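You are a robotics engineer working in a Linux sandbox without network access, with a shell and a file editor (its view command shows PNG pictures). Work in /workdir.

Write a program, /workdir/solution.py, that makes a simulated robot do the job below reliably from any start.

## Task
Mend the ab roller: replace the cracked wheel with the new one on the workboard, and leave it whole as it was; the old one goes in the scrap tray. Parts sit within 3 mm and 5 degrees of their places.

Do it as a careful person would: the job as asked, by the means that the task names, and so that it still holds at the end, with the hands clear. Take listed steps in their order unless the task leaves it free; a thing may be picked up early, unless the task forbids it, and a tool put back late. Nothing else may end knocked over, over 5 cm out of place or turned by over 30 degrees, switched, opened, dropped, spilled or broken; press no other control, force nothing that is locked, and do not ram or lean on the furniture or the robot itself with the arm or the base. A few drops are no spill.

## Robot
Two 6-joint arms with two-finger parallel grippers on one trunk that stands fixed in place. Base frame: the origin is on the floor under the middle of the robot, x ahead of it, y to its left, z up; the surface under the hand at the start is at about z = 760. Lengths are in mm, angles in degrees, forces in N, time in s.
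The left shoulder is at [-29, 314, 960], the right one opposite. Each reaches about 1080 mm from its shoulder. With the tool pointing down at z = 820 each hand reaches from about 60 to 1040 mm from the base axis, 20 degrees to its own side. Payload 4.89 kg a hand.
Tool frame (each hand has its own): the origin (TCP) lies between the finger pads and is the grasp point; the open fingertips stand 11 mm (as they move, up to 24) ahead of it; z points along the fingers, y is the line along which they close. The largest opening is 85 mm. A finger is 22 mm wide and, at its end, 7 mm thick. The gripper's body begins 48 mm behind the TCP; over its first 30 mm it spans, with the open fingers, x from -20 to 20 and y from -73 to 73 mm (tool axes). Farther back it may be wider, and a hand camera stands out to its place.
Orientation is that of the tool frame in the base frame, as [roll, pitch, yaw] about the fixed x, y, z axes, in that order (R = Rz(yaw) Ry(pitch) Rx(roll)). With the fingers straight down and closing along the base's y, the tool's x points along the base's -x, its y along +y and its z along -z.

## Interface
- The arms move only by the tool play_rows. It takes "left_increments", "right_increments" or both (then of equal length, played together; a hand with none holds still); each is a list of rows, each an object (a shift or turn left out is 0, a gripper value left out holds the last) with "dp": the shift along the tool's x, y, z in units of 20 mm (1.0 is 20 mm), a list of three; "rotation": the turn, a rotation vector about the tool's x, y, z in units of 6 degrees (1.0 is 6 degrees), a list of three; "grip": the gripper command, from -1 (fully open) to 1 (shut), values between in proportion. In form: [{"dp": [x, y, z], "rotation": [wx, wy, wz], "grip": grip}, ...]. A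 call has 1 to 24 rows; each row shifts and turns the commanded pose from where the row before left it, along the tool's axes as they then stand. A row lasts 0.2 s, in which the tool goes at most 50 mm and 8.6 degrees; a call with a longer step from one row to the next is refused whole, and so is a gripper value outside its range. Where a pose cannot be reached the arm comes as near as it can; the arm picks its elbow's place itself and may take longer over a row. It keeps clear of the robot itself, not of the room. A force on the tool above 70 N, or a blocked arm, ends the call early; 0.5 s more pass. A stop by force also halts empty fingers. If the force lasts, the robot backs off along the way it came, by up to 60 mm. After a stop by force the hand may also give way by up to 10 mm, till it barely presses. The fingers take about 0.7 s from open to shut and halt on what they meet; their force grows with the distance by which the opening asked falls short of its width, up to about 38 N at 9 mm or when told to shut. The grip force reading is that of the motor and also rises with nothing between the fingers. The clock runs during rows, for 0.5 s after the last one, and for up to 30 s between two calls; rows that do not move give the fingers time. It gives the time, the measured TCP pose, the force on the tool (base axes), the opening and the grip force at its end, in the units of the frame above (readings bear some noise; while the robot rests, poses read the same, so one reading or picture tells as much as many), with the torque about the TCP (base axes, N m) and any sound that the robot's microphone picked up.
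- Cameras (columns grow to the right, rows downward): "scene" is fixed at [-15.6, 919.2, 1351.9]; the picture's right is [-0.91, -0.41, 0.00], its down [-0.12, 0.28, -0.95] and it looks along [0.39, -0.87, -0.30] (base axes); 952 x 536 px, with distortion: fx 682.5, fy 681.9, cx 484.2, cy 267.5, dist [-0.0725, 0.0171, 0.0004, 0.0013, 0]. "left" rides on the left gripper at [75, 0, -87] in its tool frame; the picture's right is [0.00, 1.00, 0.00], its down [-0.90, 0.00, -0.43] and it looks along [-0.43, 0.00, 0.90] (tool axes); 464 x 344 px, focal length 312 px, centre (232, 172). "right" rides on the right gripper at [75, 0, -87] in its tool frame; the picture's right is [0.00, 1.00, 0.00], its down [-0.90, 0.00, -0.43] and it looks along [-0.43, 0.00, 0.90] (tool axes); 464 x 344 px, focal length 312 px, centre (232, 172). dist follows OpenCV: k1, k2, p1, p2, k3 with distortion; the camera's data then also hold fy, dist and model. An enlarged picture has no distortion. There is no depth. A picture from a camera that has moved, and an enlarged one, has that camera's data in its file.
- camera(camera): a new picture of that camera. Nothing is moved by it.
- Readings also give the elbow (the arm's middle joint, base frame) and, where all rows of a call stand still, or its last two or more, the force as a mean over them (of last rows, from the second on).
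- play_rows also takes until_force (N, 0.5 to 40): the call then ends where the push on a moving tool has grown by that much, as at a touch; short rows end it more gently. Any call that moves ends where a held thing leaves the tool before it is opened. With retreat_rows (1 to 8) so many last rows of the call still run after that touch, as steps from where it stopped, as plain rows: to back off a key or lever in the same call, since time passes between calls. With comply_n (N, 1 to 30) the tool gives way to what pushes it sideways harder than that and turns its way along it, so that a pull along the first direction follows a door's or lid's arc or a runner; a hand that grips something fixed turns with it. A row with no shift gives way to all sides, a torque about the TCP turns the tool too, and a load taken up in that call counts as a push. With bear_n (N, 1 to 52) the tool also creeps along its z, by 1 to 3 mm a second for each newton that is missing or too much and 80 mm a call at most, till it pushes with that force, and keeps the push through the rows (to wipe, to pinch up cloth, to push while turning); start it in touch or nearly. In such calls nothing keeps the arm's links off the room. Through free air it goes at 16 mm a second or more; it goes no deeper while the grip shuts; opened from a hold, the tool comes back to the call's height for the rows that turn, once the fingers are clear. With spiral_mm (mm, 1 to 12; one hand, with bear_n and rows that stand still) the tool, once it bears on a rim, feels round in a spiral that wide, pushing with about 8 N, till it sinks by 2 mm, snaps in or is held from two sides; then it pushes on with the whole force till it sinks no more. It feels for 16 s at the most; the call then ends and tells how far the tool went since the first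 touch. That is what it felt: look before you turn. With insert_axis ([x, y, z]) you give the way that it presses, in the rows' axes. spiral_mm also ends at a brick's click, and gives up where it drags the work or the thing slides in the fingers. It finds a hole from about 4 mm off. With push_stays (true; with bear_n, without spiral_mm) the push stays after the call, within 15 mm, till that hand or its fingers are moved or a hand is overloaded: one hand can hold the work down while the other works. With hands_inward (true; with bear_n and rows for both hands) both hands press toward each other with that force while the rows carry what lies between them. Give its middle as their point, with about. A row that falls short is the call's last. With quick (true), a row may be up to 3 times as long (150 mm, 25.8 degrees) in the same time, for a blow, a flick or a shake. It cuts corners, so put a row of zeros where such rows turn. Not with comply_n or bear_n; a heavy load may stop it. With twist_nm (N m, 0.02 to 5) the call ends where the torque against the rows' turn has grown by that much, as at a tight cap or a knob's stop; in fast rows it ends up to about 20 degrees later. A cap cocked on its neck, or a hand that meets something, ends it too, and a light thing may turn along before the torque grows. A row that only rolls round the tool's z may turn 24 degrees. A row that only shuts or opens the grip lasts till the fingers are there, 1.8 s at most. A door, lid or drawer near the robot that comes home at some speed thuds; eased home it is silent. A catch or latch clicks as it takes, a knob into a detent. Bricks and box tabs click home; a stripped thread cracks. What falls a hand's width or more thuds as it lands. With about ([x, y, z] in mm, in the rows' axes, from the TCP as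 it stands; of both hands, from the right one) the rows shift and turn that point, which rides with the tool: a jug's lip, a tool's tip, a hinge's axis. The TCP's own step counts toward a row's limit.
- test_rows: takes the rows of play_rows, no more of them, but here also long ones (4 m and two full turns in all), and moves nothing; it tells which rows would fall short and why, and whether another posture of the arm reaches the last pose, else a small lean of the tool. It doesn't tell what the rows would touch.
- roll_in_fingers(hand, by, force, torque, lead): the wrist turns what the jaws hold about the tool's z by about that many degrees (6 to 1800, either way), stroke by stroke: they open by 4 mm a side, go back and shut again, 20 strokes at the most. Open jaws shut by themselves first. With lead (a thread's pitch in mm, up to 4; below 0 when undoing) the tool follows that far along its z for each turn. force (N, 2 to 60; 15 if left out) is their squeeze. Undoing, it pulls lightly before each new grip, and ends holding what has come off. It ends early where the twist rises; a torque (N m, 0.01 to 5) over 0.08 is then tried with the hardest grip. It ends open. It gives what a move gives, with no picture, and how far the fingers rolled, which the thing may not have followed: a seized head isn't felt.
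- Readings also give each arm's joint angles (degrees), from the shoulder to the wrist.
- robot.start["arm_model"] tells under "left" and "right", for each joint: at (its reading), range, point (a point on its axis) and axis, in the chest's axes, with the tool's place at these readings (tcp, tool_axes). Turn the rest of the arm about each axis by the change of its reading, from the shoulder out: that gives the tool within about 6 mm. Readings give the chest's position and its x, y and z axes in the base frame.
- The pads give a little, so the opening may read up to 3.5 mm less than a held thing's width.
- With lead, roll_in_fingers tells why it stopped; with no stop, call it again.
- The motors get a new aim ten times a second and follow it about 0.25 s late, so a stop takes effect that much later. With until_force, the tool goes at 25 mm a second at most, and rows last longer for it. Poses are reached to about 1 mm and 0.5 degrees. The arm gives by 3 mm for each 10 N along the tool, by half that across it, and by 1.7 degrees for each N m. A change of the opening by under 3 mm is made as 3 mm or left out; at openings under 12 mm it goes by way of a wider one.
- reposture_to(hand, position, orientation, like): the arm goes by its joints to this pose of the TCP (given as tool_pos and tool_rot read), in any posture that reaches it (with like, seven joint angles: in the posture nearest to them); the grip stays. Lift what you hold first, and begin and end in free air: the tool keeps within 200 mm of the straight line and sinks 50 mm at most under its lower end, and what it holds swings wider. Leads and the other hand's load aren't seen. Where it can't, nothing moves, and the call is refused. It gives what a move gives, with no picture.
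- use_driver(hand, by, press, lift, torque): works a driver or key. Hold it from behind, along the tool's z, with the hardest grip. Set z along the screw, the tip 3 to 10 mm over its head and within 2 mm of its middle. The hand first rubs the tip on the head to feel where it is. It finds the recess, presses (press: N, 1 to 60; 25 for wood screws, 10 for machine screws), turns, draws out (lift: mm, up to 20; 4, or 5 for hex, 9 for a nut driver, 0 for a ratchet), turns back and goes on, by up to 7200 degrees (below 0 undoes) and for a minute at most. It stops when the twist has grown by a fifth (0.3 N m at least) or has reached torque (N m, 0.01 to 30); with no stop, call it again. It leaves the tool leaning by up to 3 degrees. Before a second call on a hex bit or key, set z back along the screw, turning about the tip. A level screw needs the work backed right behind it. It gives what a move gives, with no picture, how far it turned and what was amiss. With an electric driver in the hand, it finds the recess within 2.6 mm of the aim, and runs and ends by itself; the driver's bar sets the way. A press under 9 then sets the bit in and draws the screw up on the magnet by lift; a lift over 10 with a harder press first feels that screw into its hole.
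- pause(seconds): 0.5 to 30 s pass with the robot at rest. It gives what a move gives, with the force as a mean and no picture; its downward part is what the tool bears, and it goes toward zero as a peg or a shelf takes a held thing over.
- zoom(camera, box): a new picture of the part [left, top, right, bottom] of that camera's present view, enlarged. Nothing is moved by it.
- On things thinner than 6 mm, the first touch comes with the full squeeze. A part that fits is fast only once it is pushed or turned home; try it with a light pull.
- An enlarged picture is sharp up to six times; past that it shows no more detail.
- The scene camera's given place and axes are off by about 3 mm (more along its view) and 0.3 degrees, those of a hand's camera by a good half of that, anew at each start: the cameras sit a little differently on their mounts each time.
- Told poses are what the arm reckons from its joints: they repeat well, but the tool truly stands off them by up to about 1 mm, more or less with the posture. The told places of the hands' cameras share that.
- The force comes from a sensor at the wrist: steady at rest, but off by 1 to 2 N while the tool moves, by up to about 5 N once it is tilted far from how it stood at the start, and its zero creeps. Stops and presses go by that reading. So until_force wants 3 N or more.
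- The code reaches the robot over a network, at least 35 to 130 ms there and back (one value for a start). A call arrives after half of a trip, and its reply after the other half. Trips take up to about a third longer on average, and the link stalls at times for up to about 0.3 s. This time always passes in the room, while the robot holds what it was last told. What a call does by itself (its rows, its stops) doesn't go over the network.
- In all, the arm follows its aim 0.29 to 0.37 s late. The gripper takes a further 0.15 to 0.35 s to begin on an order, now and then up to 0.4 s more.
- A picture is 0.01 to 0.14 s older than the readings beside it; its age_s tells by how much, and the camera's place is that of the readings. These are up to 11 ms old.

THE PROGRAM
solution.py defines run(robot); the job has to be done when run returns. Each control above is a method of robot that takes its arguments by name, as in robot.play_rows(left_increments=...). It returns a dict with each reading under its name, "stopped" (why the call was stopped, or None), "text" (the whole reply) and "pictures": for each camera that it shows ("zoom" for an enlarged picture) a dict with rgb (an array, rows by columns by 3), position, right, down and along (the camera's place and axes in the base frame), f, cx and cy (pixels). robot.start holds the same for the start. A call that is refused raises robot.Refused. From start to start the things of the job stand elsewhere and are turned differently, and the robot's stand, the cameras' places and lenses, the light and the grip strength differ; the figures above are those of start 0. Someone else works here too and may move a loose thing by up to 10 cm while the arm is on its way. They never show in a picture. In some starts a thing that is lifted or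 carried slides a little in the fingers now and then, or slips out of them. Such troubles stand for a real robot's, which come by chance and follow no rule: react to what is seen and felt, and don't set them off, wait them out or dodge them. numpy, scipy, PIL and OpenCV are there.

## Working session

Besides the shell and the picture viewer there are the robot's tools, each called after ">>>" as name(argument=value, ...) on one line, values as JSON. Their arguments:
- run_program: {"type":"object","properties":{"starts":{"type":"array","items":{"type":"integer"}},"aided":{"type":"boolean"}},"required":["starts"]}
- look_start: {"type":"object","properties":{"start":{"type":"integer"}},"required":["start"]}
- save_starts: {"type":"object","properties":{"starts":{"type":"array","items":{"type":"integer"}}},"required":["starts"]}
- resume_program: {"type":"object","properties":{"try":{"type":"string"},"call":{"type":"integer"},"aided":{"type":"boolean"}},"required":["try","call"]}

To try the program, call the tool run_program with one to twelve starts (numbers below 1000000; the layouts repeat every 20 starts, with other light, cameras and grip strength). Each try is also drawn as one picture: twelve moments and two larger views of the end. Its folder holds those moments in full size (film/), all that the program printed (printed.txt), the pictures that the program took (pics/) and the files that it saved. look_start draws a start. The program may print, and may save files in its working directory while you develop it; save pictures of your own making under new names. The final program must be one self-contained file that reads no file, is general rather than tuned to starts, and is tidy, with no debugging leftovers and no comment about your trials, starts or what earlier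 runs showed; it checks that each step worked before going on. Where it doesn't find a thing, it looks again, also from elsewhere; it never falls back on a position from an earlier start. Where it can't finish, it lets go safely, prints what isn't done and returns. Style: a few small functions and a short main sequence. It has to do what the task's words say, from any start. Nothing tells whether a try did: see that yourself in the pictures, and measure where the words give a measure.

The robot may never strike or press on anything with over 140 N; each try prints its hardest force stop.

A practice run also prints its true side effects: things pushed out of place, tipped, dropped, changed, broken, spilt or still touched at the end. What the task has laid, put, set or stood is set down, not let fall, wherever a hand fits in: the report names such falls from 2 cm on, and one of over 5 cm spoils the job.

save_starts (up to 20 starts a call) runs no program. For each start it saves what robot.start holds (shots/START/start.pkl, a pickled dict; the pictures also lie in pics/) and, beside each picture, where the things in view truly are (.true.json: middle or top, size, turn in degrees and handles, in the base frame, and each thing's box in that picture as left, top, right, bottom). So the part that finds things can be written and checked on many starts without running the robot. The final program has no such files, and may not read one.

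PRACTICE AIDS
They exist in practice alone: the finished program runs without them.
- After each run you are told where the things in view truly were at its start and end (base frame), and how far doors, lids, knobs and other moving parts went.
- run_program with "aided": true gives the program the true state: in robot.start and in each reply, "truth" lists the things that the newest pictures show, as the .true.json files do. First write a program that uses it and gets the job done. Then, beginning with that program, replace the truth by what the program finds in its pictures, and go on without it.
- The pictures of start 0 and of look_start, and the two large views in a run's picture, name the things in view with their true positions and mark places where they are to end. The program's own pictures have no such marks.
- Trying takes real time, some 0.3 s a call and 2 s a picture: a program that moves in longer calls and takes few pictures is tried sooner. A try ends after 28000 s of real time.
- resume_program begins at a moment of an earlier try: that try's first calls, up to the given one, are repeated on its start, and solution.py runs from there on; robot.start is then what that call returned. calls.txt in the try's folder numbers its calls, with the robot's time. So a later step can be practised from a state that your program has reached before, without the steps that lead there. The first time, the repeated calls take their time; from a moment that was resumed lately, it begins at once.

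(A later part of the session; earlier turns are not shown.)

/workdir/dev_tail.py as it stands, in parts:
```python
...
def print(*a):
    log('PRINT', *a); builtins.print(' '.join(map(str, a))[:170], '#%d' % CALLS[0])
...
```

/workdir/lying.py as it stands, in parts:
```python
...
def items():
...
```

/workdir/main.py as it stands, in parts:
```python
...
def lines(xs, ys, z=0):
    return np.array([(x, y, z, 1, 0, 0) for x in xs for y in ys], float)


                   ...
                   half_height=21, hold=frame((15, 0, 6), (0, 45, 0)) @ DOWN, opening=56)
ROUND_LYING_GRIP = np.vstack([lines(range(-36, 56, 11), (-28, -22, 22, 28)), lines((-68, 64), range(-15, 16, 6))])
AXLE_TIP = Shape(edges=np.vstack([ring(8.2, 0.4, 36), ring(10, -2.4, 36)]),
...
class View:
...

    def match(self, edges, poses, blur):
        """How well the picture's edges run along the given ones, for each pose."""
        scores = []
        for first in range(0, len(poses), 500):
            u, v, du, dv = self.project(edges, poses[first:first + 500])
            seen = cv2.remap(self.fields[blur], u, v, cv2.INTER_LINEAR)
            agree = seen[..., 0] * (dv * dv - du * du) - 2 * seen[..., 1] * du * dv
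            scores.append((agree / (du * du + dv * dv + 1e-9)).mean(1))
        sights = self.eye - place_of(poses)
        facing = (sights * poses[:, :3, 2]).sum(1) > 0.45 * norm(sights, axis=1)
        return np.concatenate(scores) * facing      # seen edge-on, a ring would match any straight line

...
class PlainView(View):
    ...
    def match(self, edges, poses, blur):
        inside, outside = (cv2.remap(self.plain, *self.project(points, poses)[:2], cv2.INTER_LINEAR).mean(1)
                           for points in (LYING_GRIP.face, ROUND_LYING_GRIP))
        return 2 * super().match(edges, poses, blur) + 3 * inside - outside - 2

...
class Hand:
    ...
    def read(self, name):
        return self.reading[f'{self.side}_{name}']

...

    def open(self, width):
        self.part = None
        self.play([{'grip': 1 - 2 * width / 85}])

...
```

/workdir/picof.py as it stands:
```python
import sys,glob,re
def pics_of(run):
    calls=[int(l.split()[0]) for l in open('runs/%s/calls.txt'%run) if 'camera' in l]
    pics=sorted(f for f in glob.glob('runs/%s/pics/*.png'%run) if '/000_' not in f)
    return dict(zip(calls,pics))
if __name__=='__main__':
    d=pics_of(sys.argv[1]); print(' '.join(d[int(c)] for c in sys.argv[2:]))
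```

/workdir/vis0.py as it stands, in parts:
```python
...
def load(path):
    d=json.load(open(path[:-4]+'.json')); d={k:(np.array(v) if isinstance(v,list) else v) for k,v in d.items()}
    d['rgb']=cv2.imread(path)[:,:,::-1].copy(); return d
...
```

>>> run_program(starts=[129,130,131,132,133,134,135,136,137,138,139,140])

```text
start 129: the program ran to its end; ended at 440 s after 219 calls; force stops 0; side effects: none; picture: runs/028_start129/film.png
truly, at the start (base frame, mm): wheel middle [575.0, 30.0, 814.0], turned -76.0 degrees; wheel middle [565.0, -155.0, 929.0], turned -90.0 degrees; roller grip middle [565.0, -155.0, 998.0], turned -90.0 degrees; cracked wheel middle [565.0, -155.0, 899.0], turned -90.0 degrees; scrap top [583.0, 222.0, 778.0], turned -90.0 degrees; roller axle middle [565.0, -155.0, 883.0], turned -90.0 degrees; A-marked box front latch middle [733.0, -174.0, 911.0], turned to 165.0 degrees (shut 0.0, open 165.0); grey latch tongue middle [723.0, -174.0, 904.0], turned to 0.0 degrees (shut 0.0, open 20.0); scrap tray middle [583.0, 222.0, 791.0], turned -90.0 degrees; roller leaflet middle [830.0, 166.0, 893.0], turned -92.0 degrees
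truly, at the end (base frame, mm): wheel middle [564.0, -155.0, 899.0], turned -90.0 degrees; wheel middle [565.0, -156.0, 929.0], turned -90.0 degrees; roller grip middle [565.0, -156.0, 998.0], turned -90.0 degrees; cracked wheel middle [580.0, 222.0, 793.0], turned -90.0 degrees; scrap top [583.0, 222.0, 778.0], turned -90.0 degrees; A-marked box front latch middle [733.0, -174.0, 911.0], turned to 165.0 degrees (shut 0.0, open 165.0); grey latch tongue middle [723.0, -174.0, 904.0], turned to 0.0 degrees (shut 0.0, open 20.0); roller axle middle [565.0, -156.0, 883.0], turned -92.0 degrees
truly, parts that move: A-marked box front latch turns from 0 (shut) to 165 (open) degrees: 165 at the start, 165 to 165 on the way, 165 at the end; grey latch tongue turns from 0 (shut) to 20 (open) degrees: 0 at the start, 0 to 0 on the way, 0 at the end; grey latch tongue turns from 0 (shut) to 20 (open) degrees: 0 at the start, 0 to 0 on the way, 0 at the end; grey latch tongue turns from 0 (shut) to 20 (open) degrees: 0 at the start, 0 to 0 on the way, 0 at the end; kitchen scale tare button slides from 0 (shut) to 2 (open) mm: -0 at the start, -0 to -0 on the way, -0 at the end
The ab roller is mended.

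start 130: the program ran to its end; ended at 435 s after 218 calls; force stops 0; side effects: none; picture: runs/028_start130/film.png
truly, at the start (base frame, mm): wheel middle [675.0, -70.0, 814.0], turned -76.0 degrees; wheel middle [665.0, -255.0, 929.0], turned -90.0 degrees; roller grip middle [665.0, -255.0, 998.0], turned -90.0 degrees; cracked wheel middle [665.0, -255.0, 899.0], turned -90.0 degrees; scrap top [683.0, 122.0, 778.0], turned -90.0 degrees
truly, at the end (base frame, mm): wheel middle [665.0, -255.0, 899.0], turned -90.0 degrees; wheel middle [665.0, -256.0, 929.0], turned -89.0 degrees; roller grip middle [665.0, -255.0, 998.0], turned -90.0 degrees; cracked wheel middle [682.0, 122.0, 793.0], turned -90.0 degrees; scrap top [683.0, 122.0, 778.0], turned -90.0 degrees; A-marked box front latch middle [833.0, -274.0, 911.0], turned to 165.0 degrees (shut 0.0, open 165.0); grey latch tongue middle [823.0, -274.0, 904.0], turned to 0.0 degrees (shut 0.0, open 20.0); roller axle middle [665.0, -255.0, 883.0], turned -91.0 degrees
truly, parts that move: grey latch tongue turns from 0 (shut) to 20 (open) degrees: 0 at the start, 0 to 0 on the way, 0 at the end; A-marked box front latch turns from 0 (shut) to 165 (open) degrees: 165 at the start, 165 to 165 on the way, 165 at the end; collar grip turns from 0 (shut) to 40 (open) degrees: -0 at the start, -0 to -0 on the way, -0 at the end; collar grip turns from 0 (shut) to 40 (open) degrees: -0 at the start, -0 to -0 on the way, -0 at the end; collar grip turns from 0 (shut) to 40 (open) degrees: -0 at the start, -0 to -0 on the way, -0 at the end; kitchen scale tare button slides from 0 (shut) to 2 (open) mm: -0 at the start, -0 to -0 on the way, -0 at the end
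The ab roller is mended.

start 131: the program ran to its end; ended at 431 s after 221 calls; force stops 0; side effects: none; picture: runs/028_start131/film.png
truly, at the start (base frame, mm): wheel middle [575.0, -70.0, 814.0], turned -76.0 degrees; wheel middle [565.0, -255.0, 929.0], turned -90.0 degrees; roller grip middle [565.0, -255.0, 998.0], turned -90.0 degrees; cracked wheel middle [565.0, -255.0, 899.0], turned -90.0 degrees; scrap top [583.0, 122.0, 778.0], turned -90.0 degrees; roller axle middle [565.0, -255.0, 883.0], turned -90.0 degrees
truly, at the end (base frame, mm): wheel middle [566.0, -255.0, 899.0], turned -90.0 degrees; wheel middle [566.0, -255.0, 929.0], turned -90.0 degrees; roller grip middle [566.0, -255.0, 998.0], turned -90.0 degrees; cracked wheel middle [583.0, 122.0, 793.0], turned -90.0 degrees; scrap top [583.0, 122.0, 778.0], turned -90.0 degrees; A-marked box front latch middle [733.0, -273.0, 911.0], turned to 165.0 degrees (shut 0.0, open 165.0); grey latch tongue middle [723.0, -273.0, 904.0], turned to 0.0 degrees (shut 0.0, open 20.0); roller axle middle [566.0, -255.0, 883.0], turned -90.0 degrees
truly, parts that move: A-marked box front latch turns from 0 (shut) to 165 (open) degrees: 165 at the start, 165 to 165 on the way, 165 at the end; grey latch tongue turns from 0 (shut) to 20 (open) degrees: 0 at the start, 0 to 0 on the way, 0 at the end; collar grip turns from 0 (shut) to 40 (open) degrees: -0 at the start, -0 to -0 on the way, -0 at the end; collar grip turns from 0 (shut) to 40 (open) degrees: -0 at the start, -0 to -0 on the way, -0 at the end; collar grip turns from 0 (shut) to 40 (open) degrees: -0 at the start, -0 to -0 on the way, -0 at the end; kitchen scale tare button slides from 0 (shut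) to 2 (open) mm: -0 at the start, -0 to -0 on the way, -0 at the end
The ab roller is mended.

start 132: the program ran to its end; ended at 449 s after 219 calls; force stops 0; side effects: none; picture: runs/028_start132/film.png
truly, at the start (base frame, mm): wheel middle [625.0, -20.0, 814.0], turned -76.0 degrees; wheel middle [615.0, -205.0, 929.0], turned -90.0 degrees; roller grip middle [615.0, -205.0, 998.0], turned -90.0 degrees; cracked wheel middle [615.0, -205.0, 899.0], turned -90.0 degrees; scrap top [633.0, 172.0, 778.0], turned -90.0 degrees; roller axle middle [615.0, -205.0, 883.0], turned -90.0 degrees
truly, at the end (base frame, mm): wheel middle [614.0, -205.0, 899.0], turned -90.0 degrees; wheel middle [615.0, -205.0, 929.0], turned -90.0 degrees; roller grip middle [614.0, -205.0, 998.0], turned -90.0 degrees; cracked wheel middle [632.0, 170.0, 793.0], turned -90.0 degrees; scrap top [633.0, 172.0, 778.0], turned -90.0 degrees; A-marked box front latch middle [783.0, -223.0, 911.0], turned to 165.0 degrees (shut 0.0, open 165.0); grey latch tongue middle [773.0, -223.0, 904.0], turned to 0.0 degrees (shut 0.0, open 20.0); roller axle middle [614.0, -205.0, 883.0], turned -91.0 degrees
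truly, parts that move: A-marked box front latch turns from 0 (shut) to 165 (open) degrees: 165 at the start, 165 to 165 on the way, 165 at the end; grey latch tongue turns from 0 (shut) to 20 (open) degrees: 0 at the start, 0 to 0 on the way, 0 at the end; collar grip turns from 0 (shut) to 40 (open) degrees: -0 at the start, -0 to -0 on the way, -0 at the end; collar grip turns from 0 (shut) to 40 (open) degrees: -0 at the start, -0 to -0 on the way, -0 at the end; collar grip turns from 0 (shut) to 40 (open) degrees: -0 at the start, -0 to -0 on the way, -0 at the end; collar grip turns from 0 (shut) to 40 (open) degrees: -0 at the start, -0 to -0 on the way, -0 at the end; kitchen scale tare button slides from 0 (shut) to 2 (open) mm: -0 at the start, -0 to -0 on the way, -0 at the end
The ab roller is mended.

start 133: the program ran to its end; ended at 549 s after 262 calls; force stops 0; side effects: none; picture: runs/028_start133/film.png
truly, at the start (base frame, mm): wheel middle [625.0, -120.0, 814.0], turned -76.0 degrees; wheel middle [615.0, -305.0, 929.0], turned -90.0 degrees; roller grip middle [615.0, -305.0, 998.0], turned -90.0 degrees; cracked wheel middle [615.0, -305.0, 899.0], turned -90.0 degrees; scrap top [633.0, 72.0, 778.0], turned -90.0 degrees; roller axle middle [615.0, -305.0, 883.0], turned -90.0 degrees
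truly, at the end (base frame, mm): wheel middle [615.0, -306.0, 899.0], turned -90.0 degrees; wheel middle [616.0, -306.0, 929.0], turned -150.0 degrees; roller grip middle [616.0, -305.0, 998.0], turned -90.0 degrees; cracked wheel middle [632.0, 72.0, 793.0], turned -90.0 degrees; scrap top [633.0, 72.0, 778.0], turned -90.0 degrees; A-marked box front latch middle [783.0, -324.0, 911.0], turned to 165.0 degrees (shut 0.0, open 165.0); grey latch tongue middle [773.0, -324.0, 904.0], turned to 0.0 degrees (shut 0.0, open 20.0); roller axle middle [616.0, -305.0, 883.0], turned -89.0 degrees
truly, parts that move: A-marked box front latch turns from 0 (shut) to 165 (open) degrees: 165 at the start, 165 to 165 on the way, 165 at the end; grey latch tongue turns from 0 (shut) to 20 (open) degrees: 0 at the start, 0 to 0 on the way, 0 at the end; kitchen scale tare button slides from 0 (shut) to 2 (open) mm: -0 at the start, -0 to -0 on the way, -0 at the end
Setback with the good wheel: it slipped out of the fingers
Setback with the good wheel: it binds on the axle
The ab roller is mended.

start 134: the program ran to its end; ended at 483 s after 239 calls; force stops 0; side effects: none; picture: runs/028_start134/film.png
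truly, at the start (base frame, mm): wheel middle [575.0, -20.0, 814.0], turned -76.0 degrees; wheel middle [565.0, -205.0, 929.0], turned -90.0 degrees; roller grip middle [565.0, -205.0, 998.0], turned -90.0 degrees; cracked wheel middle [565.0, -205.0, 899.0], turned -90.0 degrees; scrap top [583.0, 172.0, 778.0], turned -90.0 degrees; roller axle middle [565.0, -205.0, 883.0], turned -90.0 degrees; scrap tray middle [583.0, 172.0, 791.0], turned -90.0 degrees; grey latch tongue middle [723.0, -223.0, 904.0], turned to 0.0 degrees (shut 0.0, open 20.0); A-marked box front latch middle [733.0, -223.0, 911.0], turned to 165.0 degrees (shut 0.0, open 165.0)
truly, at the end (base frame, mm): wheel middle [566.0, -205.0, 899.0], turned -90.0 degrees; wheel middle [566.0, -206.0, 929.0], turned -90.0 degrees; roller grip middle [566.0, -205.0, 998.0], turned -90.0 degrees; cracked wheel middle [582.0, 174.0, 793.0], turned -90.0 degrees; scrap top [583.0, 172.0, 778.0], turned -90.0 degrees; A-marked box front latch middle [733.0, -223.0, 911.0], turned to 165.0 degrees (shut 0.0, open 165.0); grey latch tongue middle [723.0, -223.0, 904.0], turned to 0.0 degrees (shut 0.0, open 20.0); roller axle middle [566.0, -205.0, 883.0], turned -92.0 degrees
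truly, parts that move: grey latch tongue turns from 0 (shut) to 20 (open) degrees: 0 at the start, 0 to 0 on the way, 0 at the end; A-marked box front latch turns from 0 (shut) to 165 (open) degrees: 165 at the start, 165 to 165 on the way, 165 at the end; grey latch tongue turns from 0 (shut) to 20 (open) degrees: 0 at the start, 0 to 0 on the way, 0 at the end; grey latch tongue turns from 0 (shut) to 20 (open) degrees: 0 at the start, 0 to 0 on the way, 0 at the end; kitchen scale tare button slides from 0 (shut) to 2 (open) mm: -0 at the start, -0 to -0 on the way, -0 at the end
Setback with the cracked wheel: it slipped out of the fingers
The ab roller is mended.

start 135: the program ran to its end; ended at 436 s after 217 calls; force stops 0; side effects: none; picture: runs/028_start135/film.png
truly, at the start (base frame, mm): wheel middle [625.0, -20.0, 814.0], turned -76.0 degrees; wheel middle [615.0, -205.0, 929.0], turned -90.0 degrees; roller grip middle [615.0, -205.0, 998.0], turned -90.0 degrees; cracked wheel middle [615.0, -205.0, 899.0], turned -90.0 degrees; scrap top [633.0, 172.0, 778.0], turned -90.0 degrees; roller axle middle [615.0, -205.0, 883.0], turned -90.0 degrees; scrap tray middle [633.0, 172.0, 791.0], turned -90.0 degrees
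truly, at the end (base frame, mm): wheel middle [615.0, -205.0, 899.0], turned -90.0 degrees; wheel middle [616.0, -205.0, 929.0], turned -90.0 degrees; roller grip middle [616.0, -205.0, 998.0], turned -90.0 degrees; cracked wheel middle [634.0, 172.0, 793.0], turned -90.0 degrees; scrap top [633.0, 172.0, 778.0], turned -90.0 degrees; A-marked box front latch middle [783.0, -223.0, 911.0], turned to 165.0 degrees (shut 0.0, open 165.0); grey latch tongue middle [773.0, -223.0, 904.0], turned to 0.0 degrees (shut 0.0, open 20.0); roller axle middle [616.0, -205.0, 883.0], turned -90.0 degrees
truly, parts that move: A-marked box front latch turns from 0 (shut) to 165 (open) degrees: 165 at the start, 165 to 165 on the way, 165 at the end; grey latch tongue turns from 0 (shut) to 20 (open) degrees: 0 at the start, 0 to 0 on the way, 0 at the end; collar grip turns from 0 (shut) to 40 (open) degrees: -0 at the start, -0 to -0 on the way, -0 at the end; collar grip turns from 0 (shut) to 40 (open) degrees: -0 at the start, -0 to -0 on the way, -0 at the end; collar grip turns from 0 (shut) to 40 (open) degrees: -0 at the start, -0 to -0 on the way, -0 at the end; kitchen scale tare button slides from 0 (shut) to 2 (open) mm: -0 at the start, -0 to -0 on the way, -0 at the end
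The ab roller is mended.

start 136: the program ran to its end; ended at 486 s after 235 calls; force stops 0; side effects: none; picture: runs/028_start136/film.png
truly, at the start (base frame, mm): wheel middle [625.0, -70.0, 814.0], turned -76.0 degrees; wheel middle [615.0, -255.0, 929.0], turned -90.0 degrees; roller grip middle [615.0, -255.0, 998.0], turned -90.0 degrees; cracked wheel middle [615.0, -255.0, 899.0], turned -90.0 degrees; scrap top [633.0, 122.0, 778.0], turned -90.0 degrees; roller axle middle [615.0, -255.0, 883.0], turned -90.0 degrees; grey latch tongue middle [773.0, -273.0, 904.0], turned to 0.0 degrees (shut 0.0, open 20.0); A-marked box front latch middle [783.0, -273.0, 911.0], turned to 165.0 degrees (shut 0.0, open 165.0)
truly, at the end (base frame, mm): wheel middle [615.0, -256.0, 899.0], turned -90.0 degrees; wheel middle [616.0, -256.0, 929.0], turned -90.0 degrees; roller grip middle [616.0, -256.0, 998.0], turned -90.0 degrees; cracked wheel middle [635.0, 123.0, 793.0], turned -90.0 degrees; scrap top [633.0, 122.0, 778.0], turned -90.0 degrees; A-marked box front latch middle [783.0, -273.0, 911.0], turned to 165.0 degrees (shut 0.0, open 165.0); grey latch tongue middle [773.0, -273.0, 904.0], turned to 0.0 degrees (shut 0.0, open 20.0); roller axle middle [616.0, -256.0, 883.0], turned -90.0 degrees
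truly, parts that move: grey latch tongue turns from 0 (shut) to 20 (open) degrees: 0 at the start, 0 to 0 on the way, 0 at the end; A-marked box front latch turns from 0 (shut) to 165 (open) degrees: 165 at the start, 165 to 165 on the way, 165 at the end; kitchen scale tare button slides from 0 (shut) to 2 (open) mm: -0 at the start, -0 to -0 on the way, -0 at the end
Setback with the good wheel: it is not where it was
The ab roller is mended.

start 137: the program ran to its end; ended at 528 s after 262 calls; force stops 0; side effects: none; picture: runs/028_start137/film.png
truly, at the start (base frame, mm): wheel middle [475.0, 30.0, 814.0], turned -76.0 degrees; wheel middle [465.0, -155.0, 929.0], turned -90.0 degrees; roller grip middle [465.0, -155.0, 998.0], turned -90.0 degrees; cracked wheel middle [465.0, -155.0, 899.0], turned -90.0 degrees; scrap top [483.0, 222.0, 778.0], turned -90.0 degrees; A-marked box front latch middle [633.0, -173.0, 911.0], turned to 165.0 degrees (shut 0.0, open 165.0); grey latch tongue middle [623.0, -173.0, 904.0], turned to 0.0 degrees (shut 0.0, open 20.0); roller axle middle [465.0, -155.0, 883.0], turned -90.0 degrees; scrap tray middle [483.0, 222.0, 791.0], turned -90.0 degrees
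truly, at the end (base frame, mm): wheel middle [465.0, -155.0, 899.0], turned -90.0 degrees; wheel middle [465.0, -155.0, 929.0], turned -90.0 degrees; roller grip middle [465.0, -155.0, 998.0], turned -90.0 degrees; cracked wheel middle [482.0, 222.0, 793.0], turned -90.0 degrees; scrap top [483.0, 222.0, 778.0], turned -90.0 degrees; A-marked box front latch middle [633.0, -173.0, 911.0], turned to 165.0 degrees (shut 0.0, open 165.0); grey latch tongue middle [623.0, -173.0, 904.0], turned to 0.0 degrees (shut 0.0, open 20.0); roller axle middle [465.0, -155.0, 883.0], turned -91.0 degrees; red gym shorts middle [502.0, 466.0, 790.0], its own corners (two of the hem, then the upper outer ends) [[458.0, 354.0, 785.0], [431.0, 468.0, 761.0], [578.0, 502.0, 762.0], [478.0, 332.0, 767.0]], the middle of its top edge [625.0, 432.0, 776.0], 19% lying open
truly, parts that move: A-marked box front latch turns from 0 (shut) to 165 (open) degrees: 165 at the start, 165 to 165 on the way, 165 at the end; grey latch tongue turns from 0 (shut) to 20 (open) degrees: 0 at the start, 0 to 0 on the way, 0 at the end; kitchen scale tare button slides from 0 (shut) to 2 (open) mm: -0 at the start, -0 to -0 on the way, -0 at the end
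Setback with the cracked wheel: it binds on the axle
Setback with the good wheel: it slipped out of the fingers
The ab roller is mended.

start 138: the program ran to its end; ended at 678 s after 343 calls; force stops 0; side effects: none; picture: runs/028_start138/film.png
truly, at the start (base frame, mm): wheel middle [475.0, 30.0, 814.0], turned -76.0 degrees; wheel middle [465.0, -155.0, 929.0], turned -90.0 degrees; roller grip middle [465.0, -155.0, 998.0], turned -90.0 degrees; cracked wheel middle [465.0, -155.0, 899.0], turned -90.0 degrees; scrap top [483.0, 222.0, 778.0], turned -90.0 degrees; A-marked box front latch middle [633.0, -174.0, 911.0], turned to 165.0 degrees (shut 0.0, open 165.0); grey latch tongue middle [623.0, -174.0, 904.0], turned to 0.0 degrees (shut 0.0, open 20.0); roller axle middle [465.0, -155.0, 883.0], turned -90.0 degrees; A-marked box middle [773.0, -174.0, 848.0], turned 0.0 degrees; scrap tray middle [483.0, 222.0, 791.0], turned -90.0 degrees; workboard middle [495.0, -15.0, 798.0], turned -90.0 degrees
truly, at the end (base frame, mm): wheel middle [465.0, -156.0, 899.0], turned -90.0 degrees; wheel middle [465.0, -155.0, 929.0], turned -90.0 degrees; roller grip middle [466.0, -156.0, 998.0], turned -89.0 degrees; cracked wheel middle [482.0, 222.0, 793.0], turned -90.0 degrees; scrap top [483.0, 222.0, 778.0], turned -90.0 degrees; A-marked box front latch middle [633.0, -174.0, 911.0], turned to 165.0 degrees (shut 0.0, open 165.0); grey latch tongue middle [623.0, -174.0, 904.0], turned to 0.0 degrees (shut 0.0, open 20.0); roller axle middle [466.0, -156.0, 883.0], turned -90.0 degrees; red gym shorts middle [502.0, 466.0, 790.0], its own corners (two of the hem, then the upper outer ends) [[458.0, 353.0, 785.0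], [431.0, 468.0, 761.0], [578.0, 502.0, 762.0], [478.0, 332.0, 767.0]], the middle of its top edge [625.0, 431.0, 776.0], 19% lying open
truly, parts that move: A-marked box front latch turns from 0 (shut) to 165 (open) degrees: 165 at the start, 165 to 165 on the way, 165 at the end; grey latch tongue turns from 0 (shut) to 20 (open) degrees: 0 at the start, 0 to 0 on the way, 0 at the end; collar grip turns from 0 (shut) to 40 (open) degrees: -0 at the start, -0 to -0 on the way, -0 at the end; collar grip turns from 0 (shut) to 40 (open) degrees: -0 at the start, -0 to -0 on the way, -0 at the end; collar grip turns from 0 (shut) to 40 (open) degrees: -0 at the start, -0 to -0 on the way, -0 at the end; collar grip turns from 0 (shut) to 40 (open) degrees: -0 at the start, -0 to -0 on the way, -0 at the end; kitchen scale tare button slides from 0 (shut) to 2 (open) mm: -0 at the start, -0 to -0 on the way, -0 at the end
Setback with the grip: it slipped out of the fingers
Setback with the good wheel: it slipped out of the fingers
Setback with the good wheel: it slipped out of the fingers
Setback with the grip: it slipped out of the fingers
The ab roller is mended.

start 139: the program ran to its end; ended at 437 s after 219 calls; force stops 0; side effects: none; picture: runs/028_start139/film.png
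truly, at the start (base frame, mm): wheel middle [575.0, -70.0, 814.0], turned -76.0 degrees; wheel middle [565.0, -255.0, 929.0], turned -90.0 degrees; roller grip middle [565.0, -255.0, 998.0], turned -90.0 degrees; cracked wheel middle [565.0, -255.0, 899.0], turned -90.0 degrees; scrap top [583.0, 122.0, 778.0], turned -90.0 degrees; roller axle middle [565.0, -255.0, 883.0], turned -90.0 degrees; grey latch tongue middle [723.0, -273.0, 904.0], turned to 0.0 degrees (shut 0.0, open 20.0); A-marked box front latch middle [733.0, -273.0, 911.0], turned to 165.0 degrees (shut 0.0, open 165.0)
truly, at the end (base frame, mm): wheel middle [565.0, -256.0, 899.0], turned -90.0 degrees; wheel middle [564.0, -256.0, 929.0], turned -90.0 degrees; roller grip middle [565.0, -256.0, 998.0], turned -90.0 degrees; cracked wheel middle [582.0, 123.0, 793.0], turned -90.0 degrees; scrap top [583.0, 122.0, 778.0], turned -90.0 degrees; A-marked box front latch middle [733.0, -273.0, 911.0], turned to 165.0 degrees (shut 0.0, open 165.0); grey latch tongue middle [723.0, -273.0, 904.0], turned to 0.0 degrees (shut 0.0, open 20.0); roller axle middle [565.0, -256.0, 883.0], turned -92.0 degrees
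truly, parts that move: grey latch tongue turns from 0 (shut) to 20 (open) degrees: 0 at the start, 0 to 0 on the way, 0 at the end; A-marked box front latch turns from 0 (shut) to 165 (open) degrees: 165 at the start, 165 to 165 on the way, 165 at the end; collar grip turns from 0 (shut) to 40 (open) degrees: -0 at the start, -0 to -0 on the way, -0 at the end; collar grip turns from 0 (shut) to 40 (open) degrees: -0 at the start, -0 to -0 on the way, -0 at the end; collar grip turns from 0 (shut) to 40 (open) degrees: -0 at the start, -0 to -0 on the way, -0 at the end; kitchen scale tare button slides from 0 (shut) to 2 (open) mm: -0 at the start, -0 to -0 on the way, -0 at the end
The ab roller is mended.

start 140: the program ran to its end; ended at 455 s after 218 calls; force stops 0; side effects: none; picture: runs/028_start140/film.png
truly, at the start (base frame, mm): wheel middle [475.0, -170.0, 814.0], turned -76.0 degrees; wheel middle [465.0, -355.0, 929.0], turned -90.0 degrees; roller grip middle [465.0, -355.0, 998.0], turned -90.0 degrees; cracked wheel middle [465.0, -355.0, 899.0], turned -90.0 degrees; scrap top [483.0, 22.0, 778.0], turned -90.0 degrees; roller axle middle [465.0, -355.0, 883.0], turned -90.0 degrees; scrap tray middle [483.0, 22.0, 791.0], turned -90.0 degrees; workboard middle [495.0, -215.0, 798.0], turned -90.0 degrees; grey latch tongue middle [623.0, -374.0, 904.0], turned to 0.0 degrees (shut 0.0, open 20.0); A-marked box front latch middle [633.0, -374.0, 911.0], turned to 165.0 degrees (shut 0.0, open 165.0)
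truly, at the end (base frame, mm): wheel middle [466.0, -355.0, 899.0], turned -90.0 degrees; wheel middle [465.0, -356.0, 929.0], turned -90.0 degrees; roller grip middle [465.0, -356.0, 998.0], turned -90.0 degrees; cracked wheel middle [482.0, 22.0, 793.0], turned -90.0 degrees; scrap top [483.0, 22.0, 778.0], turned -90.0 degrees; A-marked box front latch middle [633.0, -374.0, 911.0], turned to 165.0 degrees (shut 0.0, open 165.0); grey latch tongue middle [623.0, -374.0, 904.0], turned to 0.0 degrees (shut 0.0, open 20.0); roller axle middle [465.0, -356.0, 883.0], turned -90.0 degrees
truly, parts that move: grey latch tongue turns from 0 (shut) to 20 (open) degrees: 0 at the start, 0 to 0 on the way, 0 at the end; A-marked box front latch turns from 0 (shut) to 165 (open) degrees: 165 at the start, 165 to 165 on the way, 165 at the end; kitchen scale tare button slides from 0 (shut) to 2 (open) mm: -0 at the start, -0 to -0 on the way, -0 at the end
The ab roller is mended.
```

```bash
cd /workdir && cp main.py main_v7.py && python - <<'E'
import json
from picof import pics_of
for r in ('028_start136','022_start116','022_start113'):
    P=pics_of(r)
    print(r,' '.join('%d:%d,%d,%d'%(c,*json.load(open(f[:-4]+'.json'))['position']) for c,f in P.items() if json.load(open(f[:-4]+'.json'))['position'][2]<1000 or json.load(open(f[:-4]+'.json'))['position'][1]<-440))
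E
```

```text
028_start136 34:719,-483,1188 37:720,-483,978 40:719,-483,934 44:719,-484,1024 69:617,-513,1147 72:616,-511,937 75:615,-511,879 79:614,-512,930 113:634,155,943 116:636,154,897 120:634,155,946 134:616,-37,967 137:617,-38,917 157:615,-443,1193 164:617,-511,925 173:617,-444,1193 180:685,-534,930 183:684,-535,879 185:683,-534,1147 203:718,-509,1193 209:718,-484,1023 212:719,-484,934 214:718,-485,1188
022_start116 35:719,-483,1184 38:719,-484,974 40:719,-484,929 44:719,-484,1019 69:614,-511,1144 72:614,-510,933 75:614,-511,875 79:614,-513,925 95:614,-222,999 113:631,155,940 116:632,153,894 119:631,153,944 133:617,-37,963 136:616,-38,914 144:614,-224,999 154:614,-444,1189 161:614,-511,922 170:615,-445,1190 177:573,-585,924 180:573,-586,875 182:573,-585,1143 200:720,-509,1190 205:719,-483,1015 208:719,-484,930 210:719,-484,1185 220:694,-470,1188 226:717,-482,1015 229:718,-481,929 231:717,-480,1185
022_start113 36:720,-534,1188 39:720,-533,977 41:720,-533,933 45:721,-533,1024 69:617,-563,1147 72:618,-561,938 75:616,-564,880 78:616,-564,930 113:630,101,943 115:630,101,897 119:630,103,947 133:614,-89,968 136:616,-88,918 155:615,-495,1194 162:614,-563,926 171:615,-497,1194 178:578,-599,931 181:578,-600,879 183:578,-600,1149 202:722,-558,1193 207:722,-530,1017 210:721,-532,933 212:721,-531,1188
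```

```bash
cd /workdir && python - <<'E'
s=open('main.py').read()
def rep(a,b):
    global s
    assert s.count(a)==1,a; s=s.replace(a,b)
rep("ROUND_LYING_GRIP = np.vstack([lines(range(-36, 56, 11), (-28, -22, 22, 28)), lines((-68, 64), range(-15, 16, 6))])",
    "ROUND_LYING_GRIP = np.vstack([lines(range(-36, 56, 11), (-28, -22, 22, 28)),        # places just outside its outline\n                              lines((-68, 64), range(-15, 16, 6))])")
rep('''    def match(self, edges, poses, blur):
        inside, outside''','''    def match(self, edges, poses, blur):
        """The edges' match, with credit for being plain inside the outline and not round it."""
        inside, outside''')
open('main.py','w').write(s)
import ast,re,collections
t=ast.parse(s)
defs=[n.name for n in ast.walk(t) if isinstance(n,(ast.FunctionDef,ast.ClassDef))]+[x.id for n in t.body if isinstance(n,ast.Assign) for g in n.targets for x in ast.walk(g) if isinstance(x,ast.Name)]
print('unused',[d for d in defs if len(re.findall(r'\b%s\b'%d,s))<2])
print('longest',sorted([(n.end_lineno-n.lineno+1,n.name) for n in ast.walk(t) if isinstance(n,ast.FunctionDef)])[-5:])
print(re.findall(r'\bopen\([^)]*\)|truth|pickle|imwrite',s.replace('.open(','.o(').replace('def open(','')))
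E
cp main.py solution.py; awk 'length>120' solution.py | wc -l; wc -l solution.py
```

```text
unused []
longest [(17, 'run'), (20, 'pull_off'), (21, 'take'), (25, 'search'), (26, 'put')]
[]
0
733 solution.py
```

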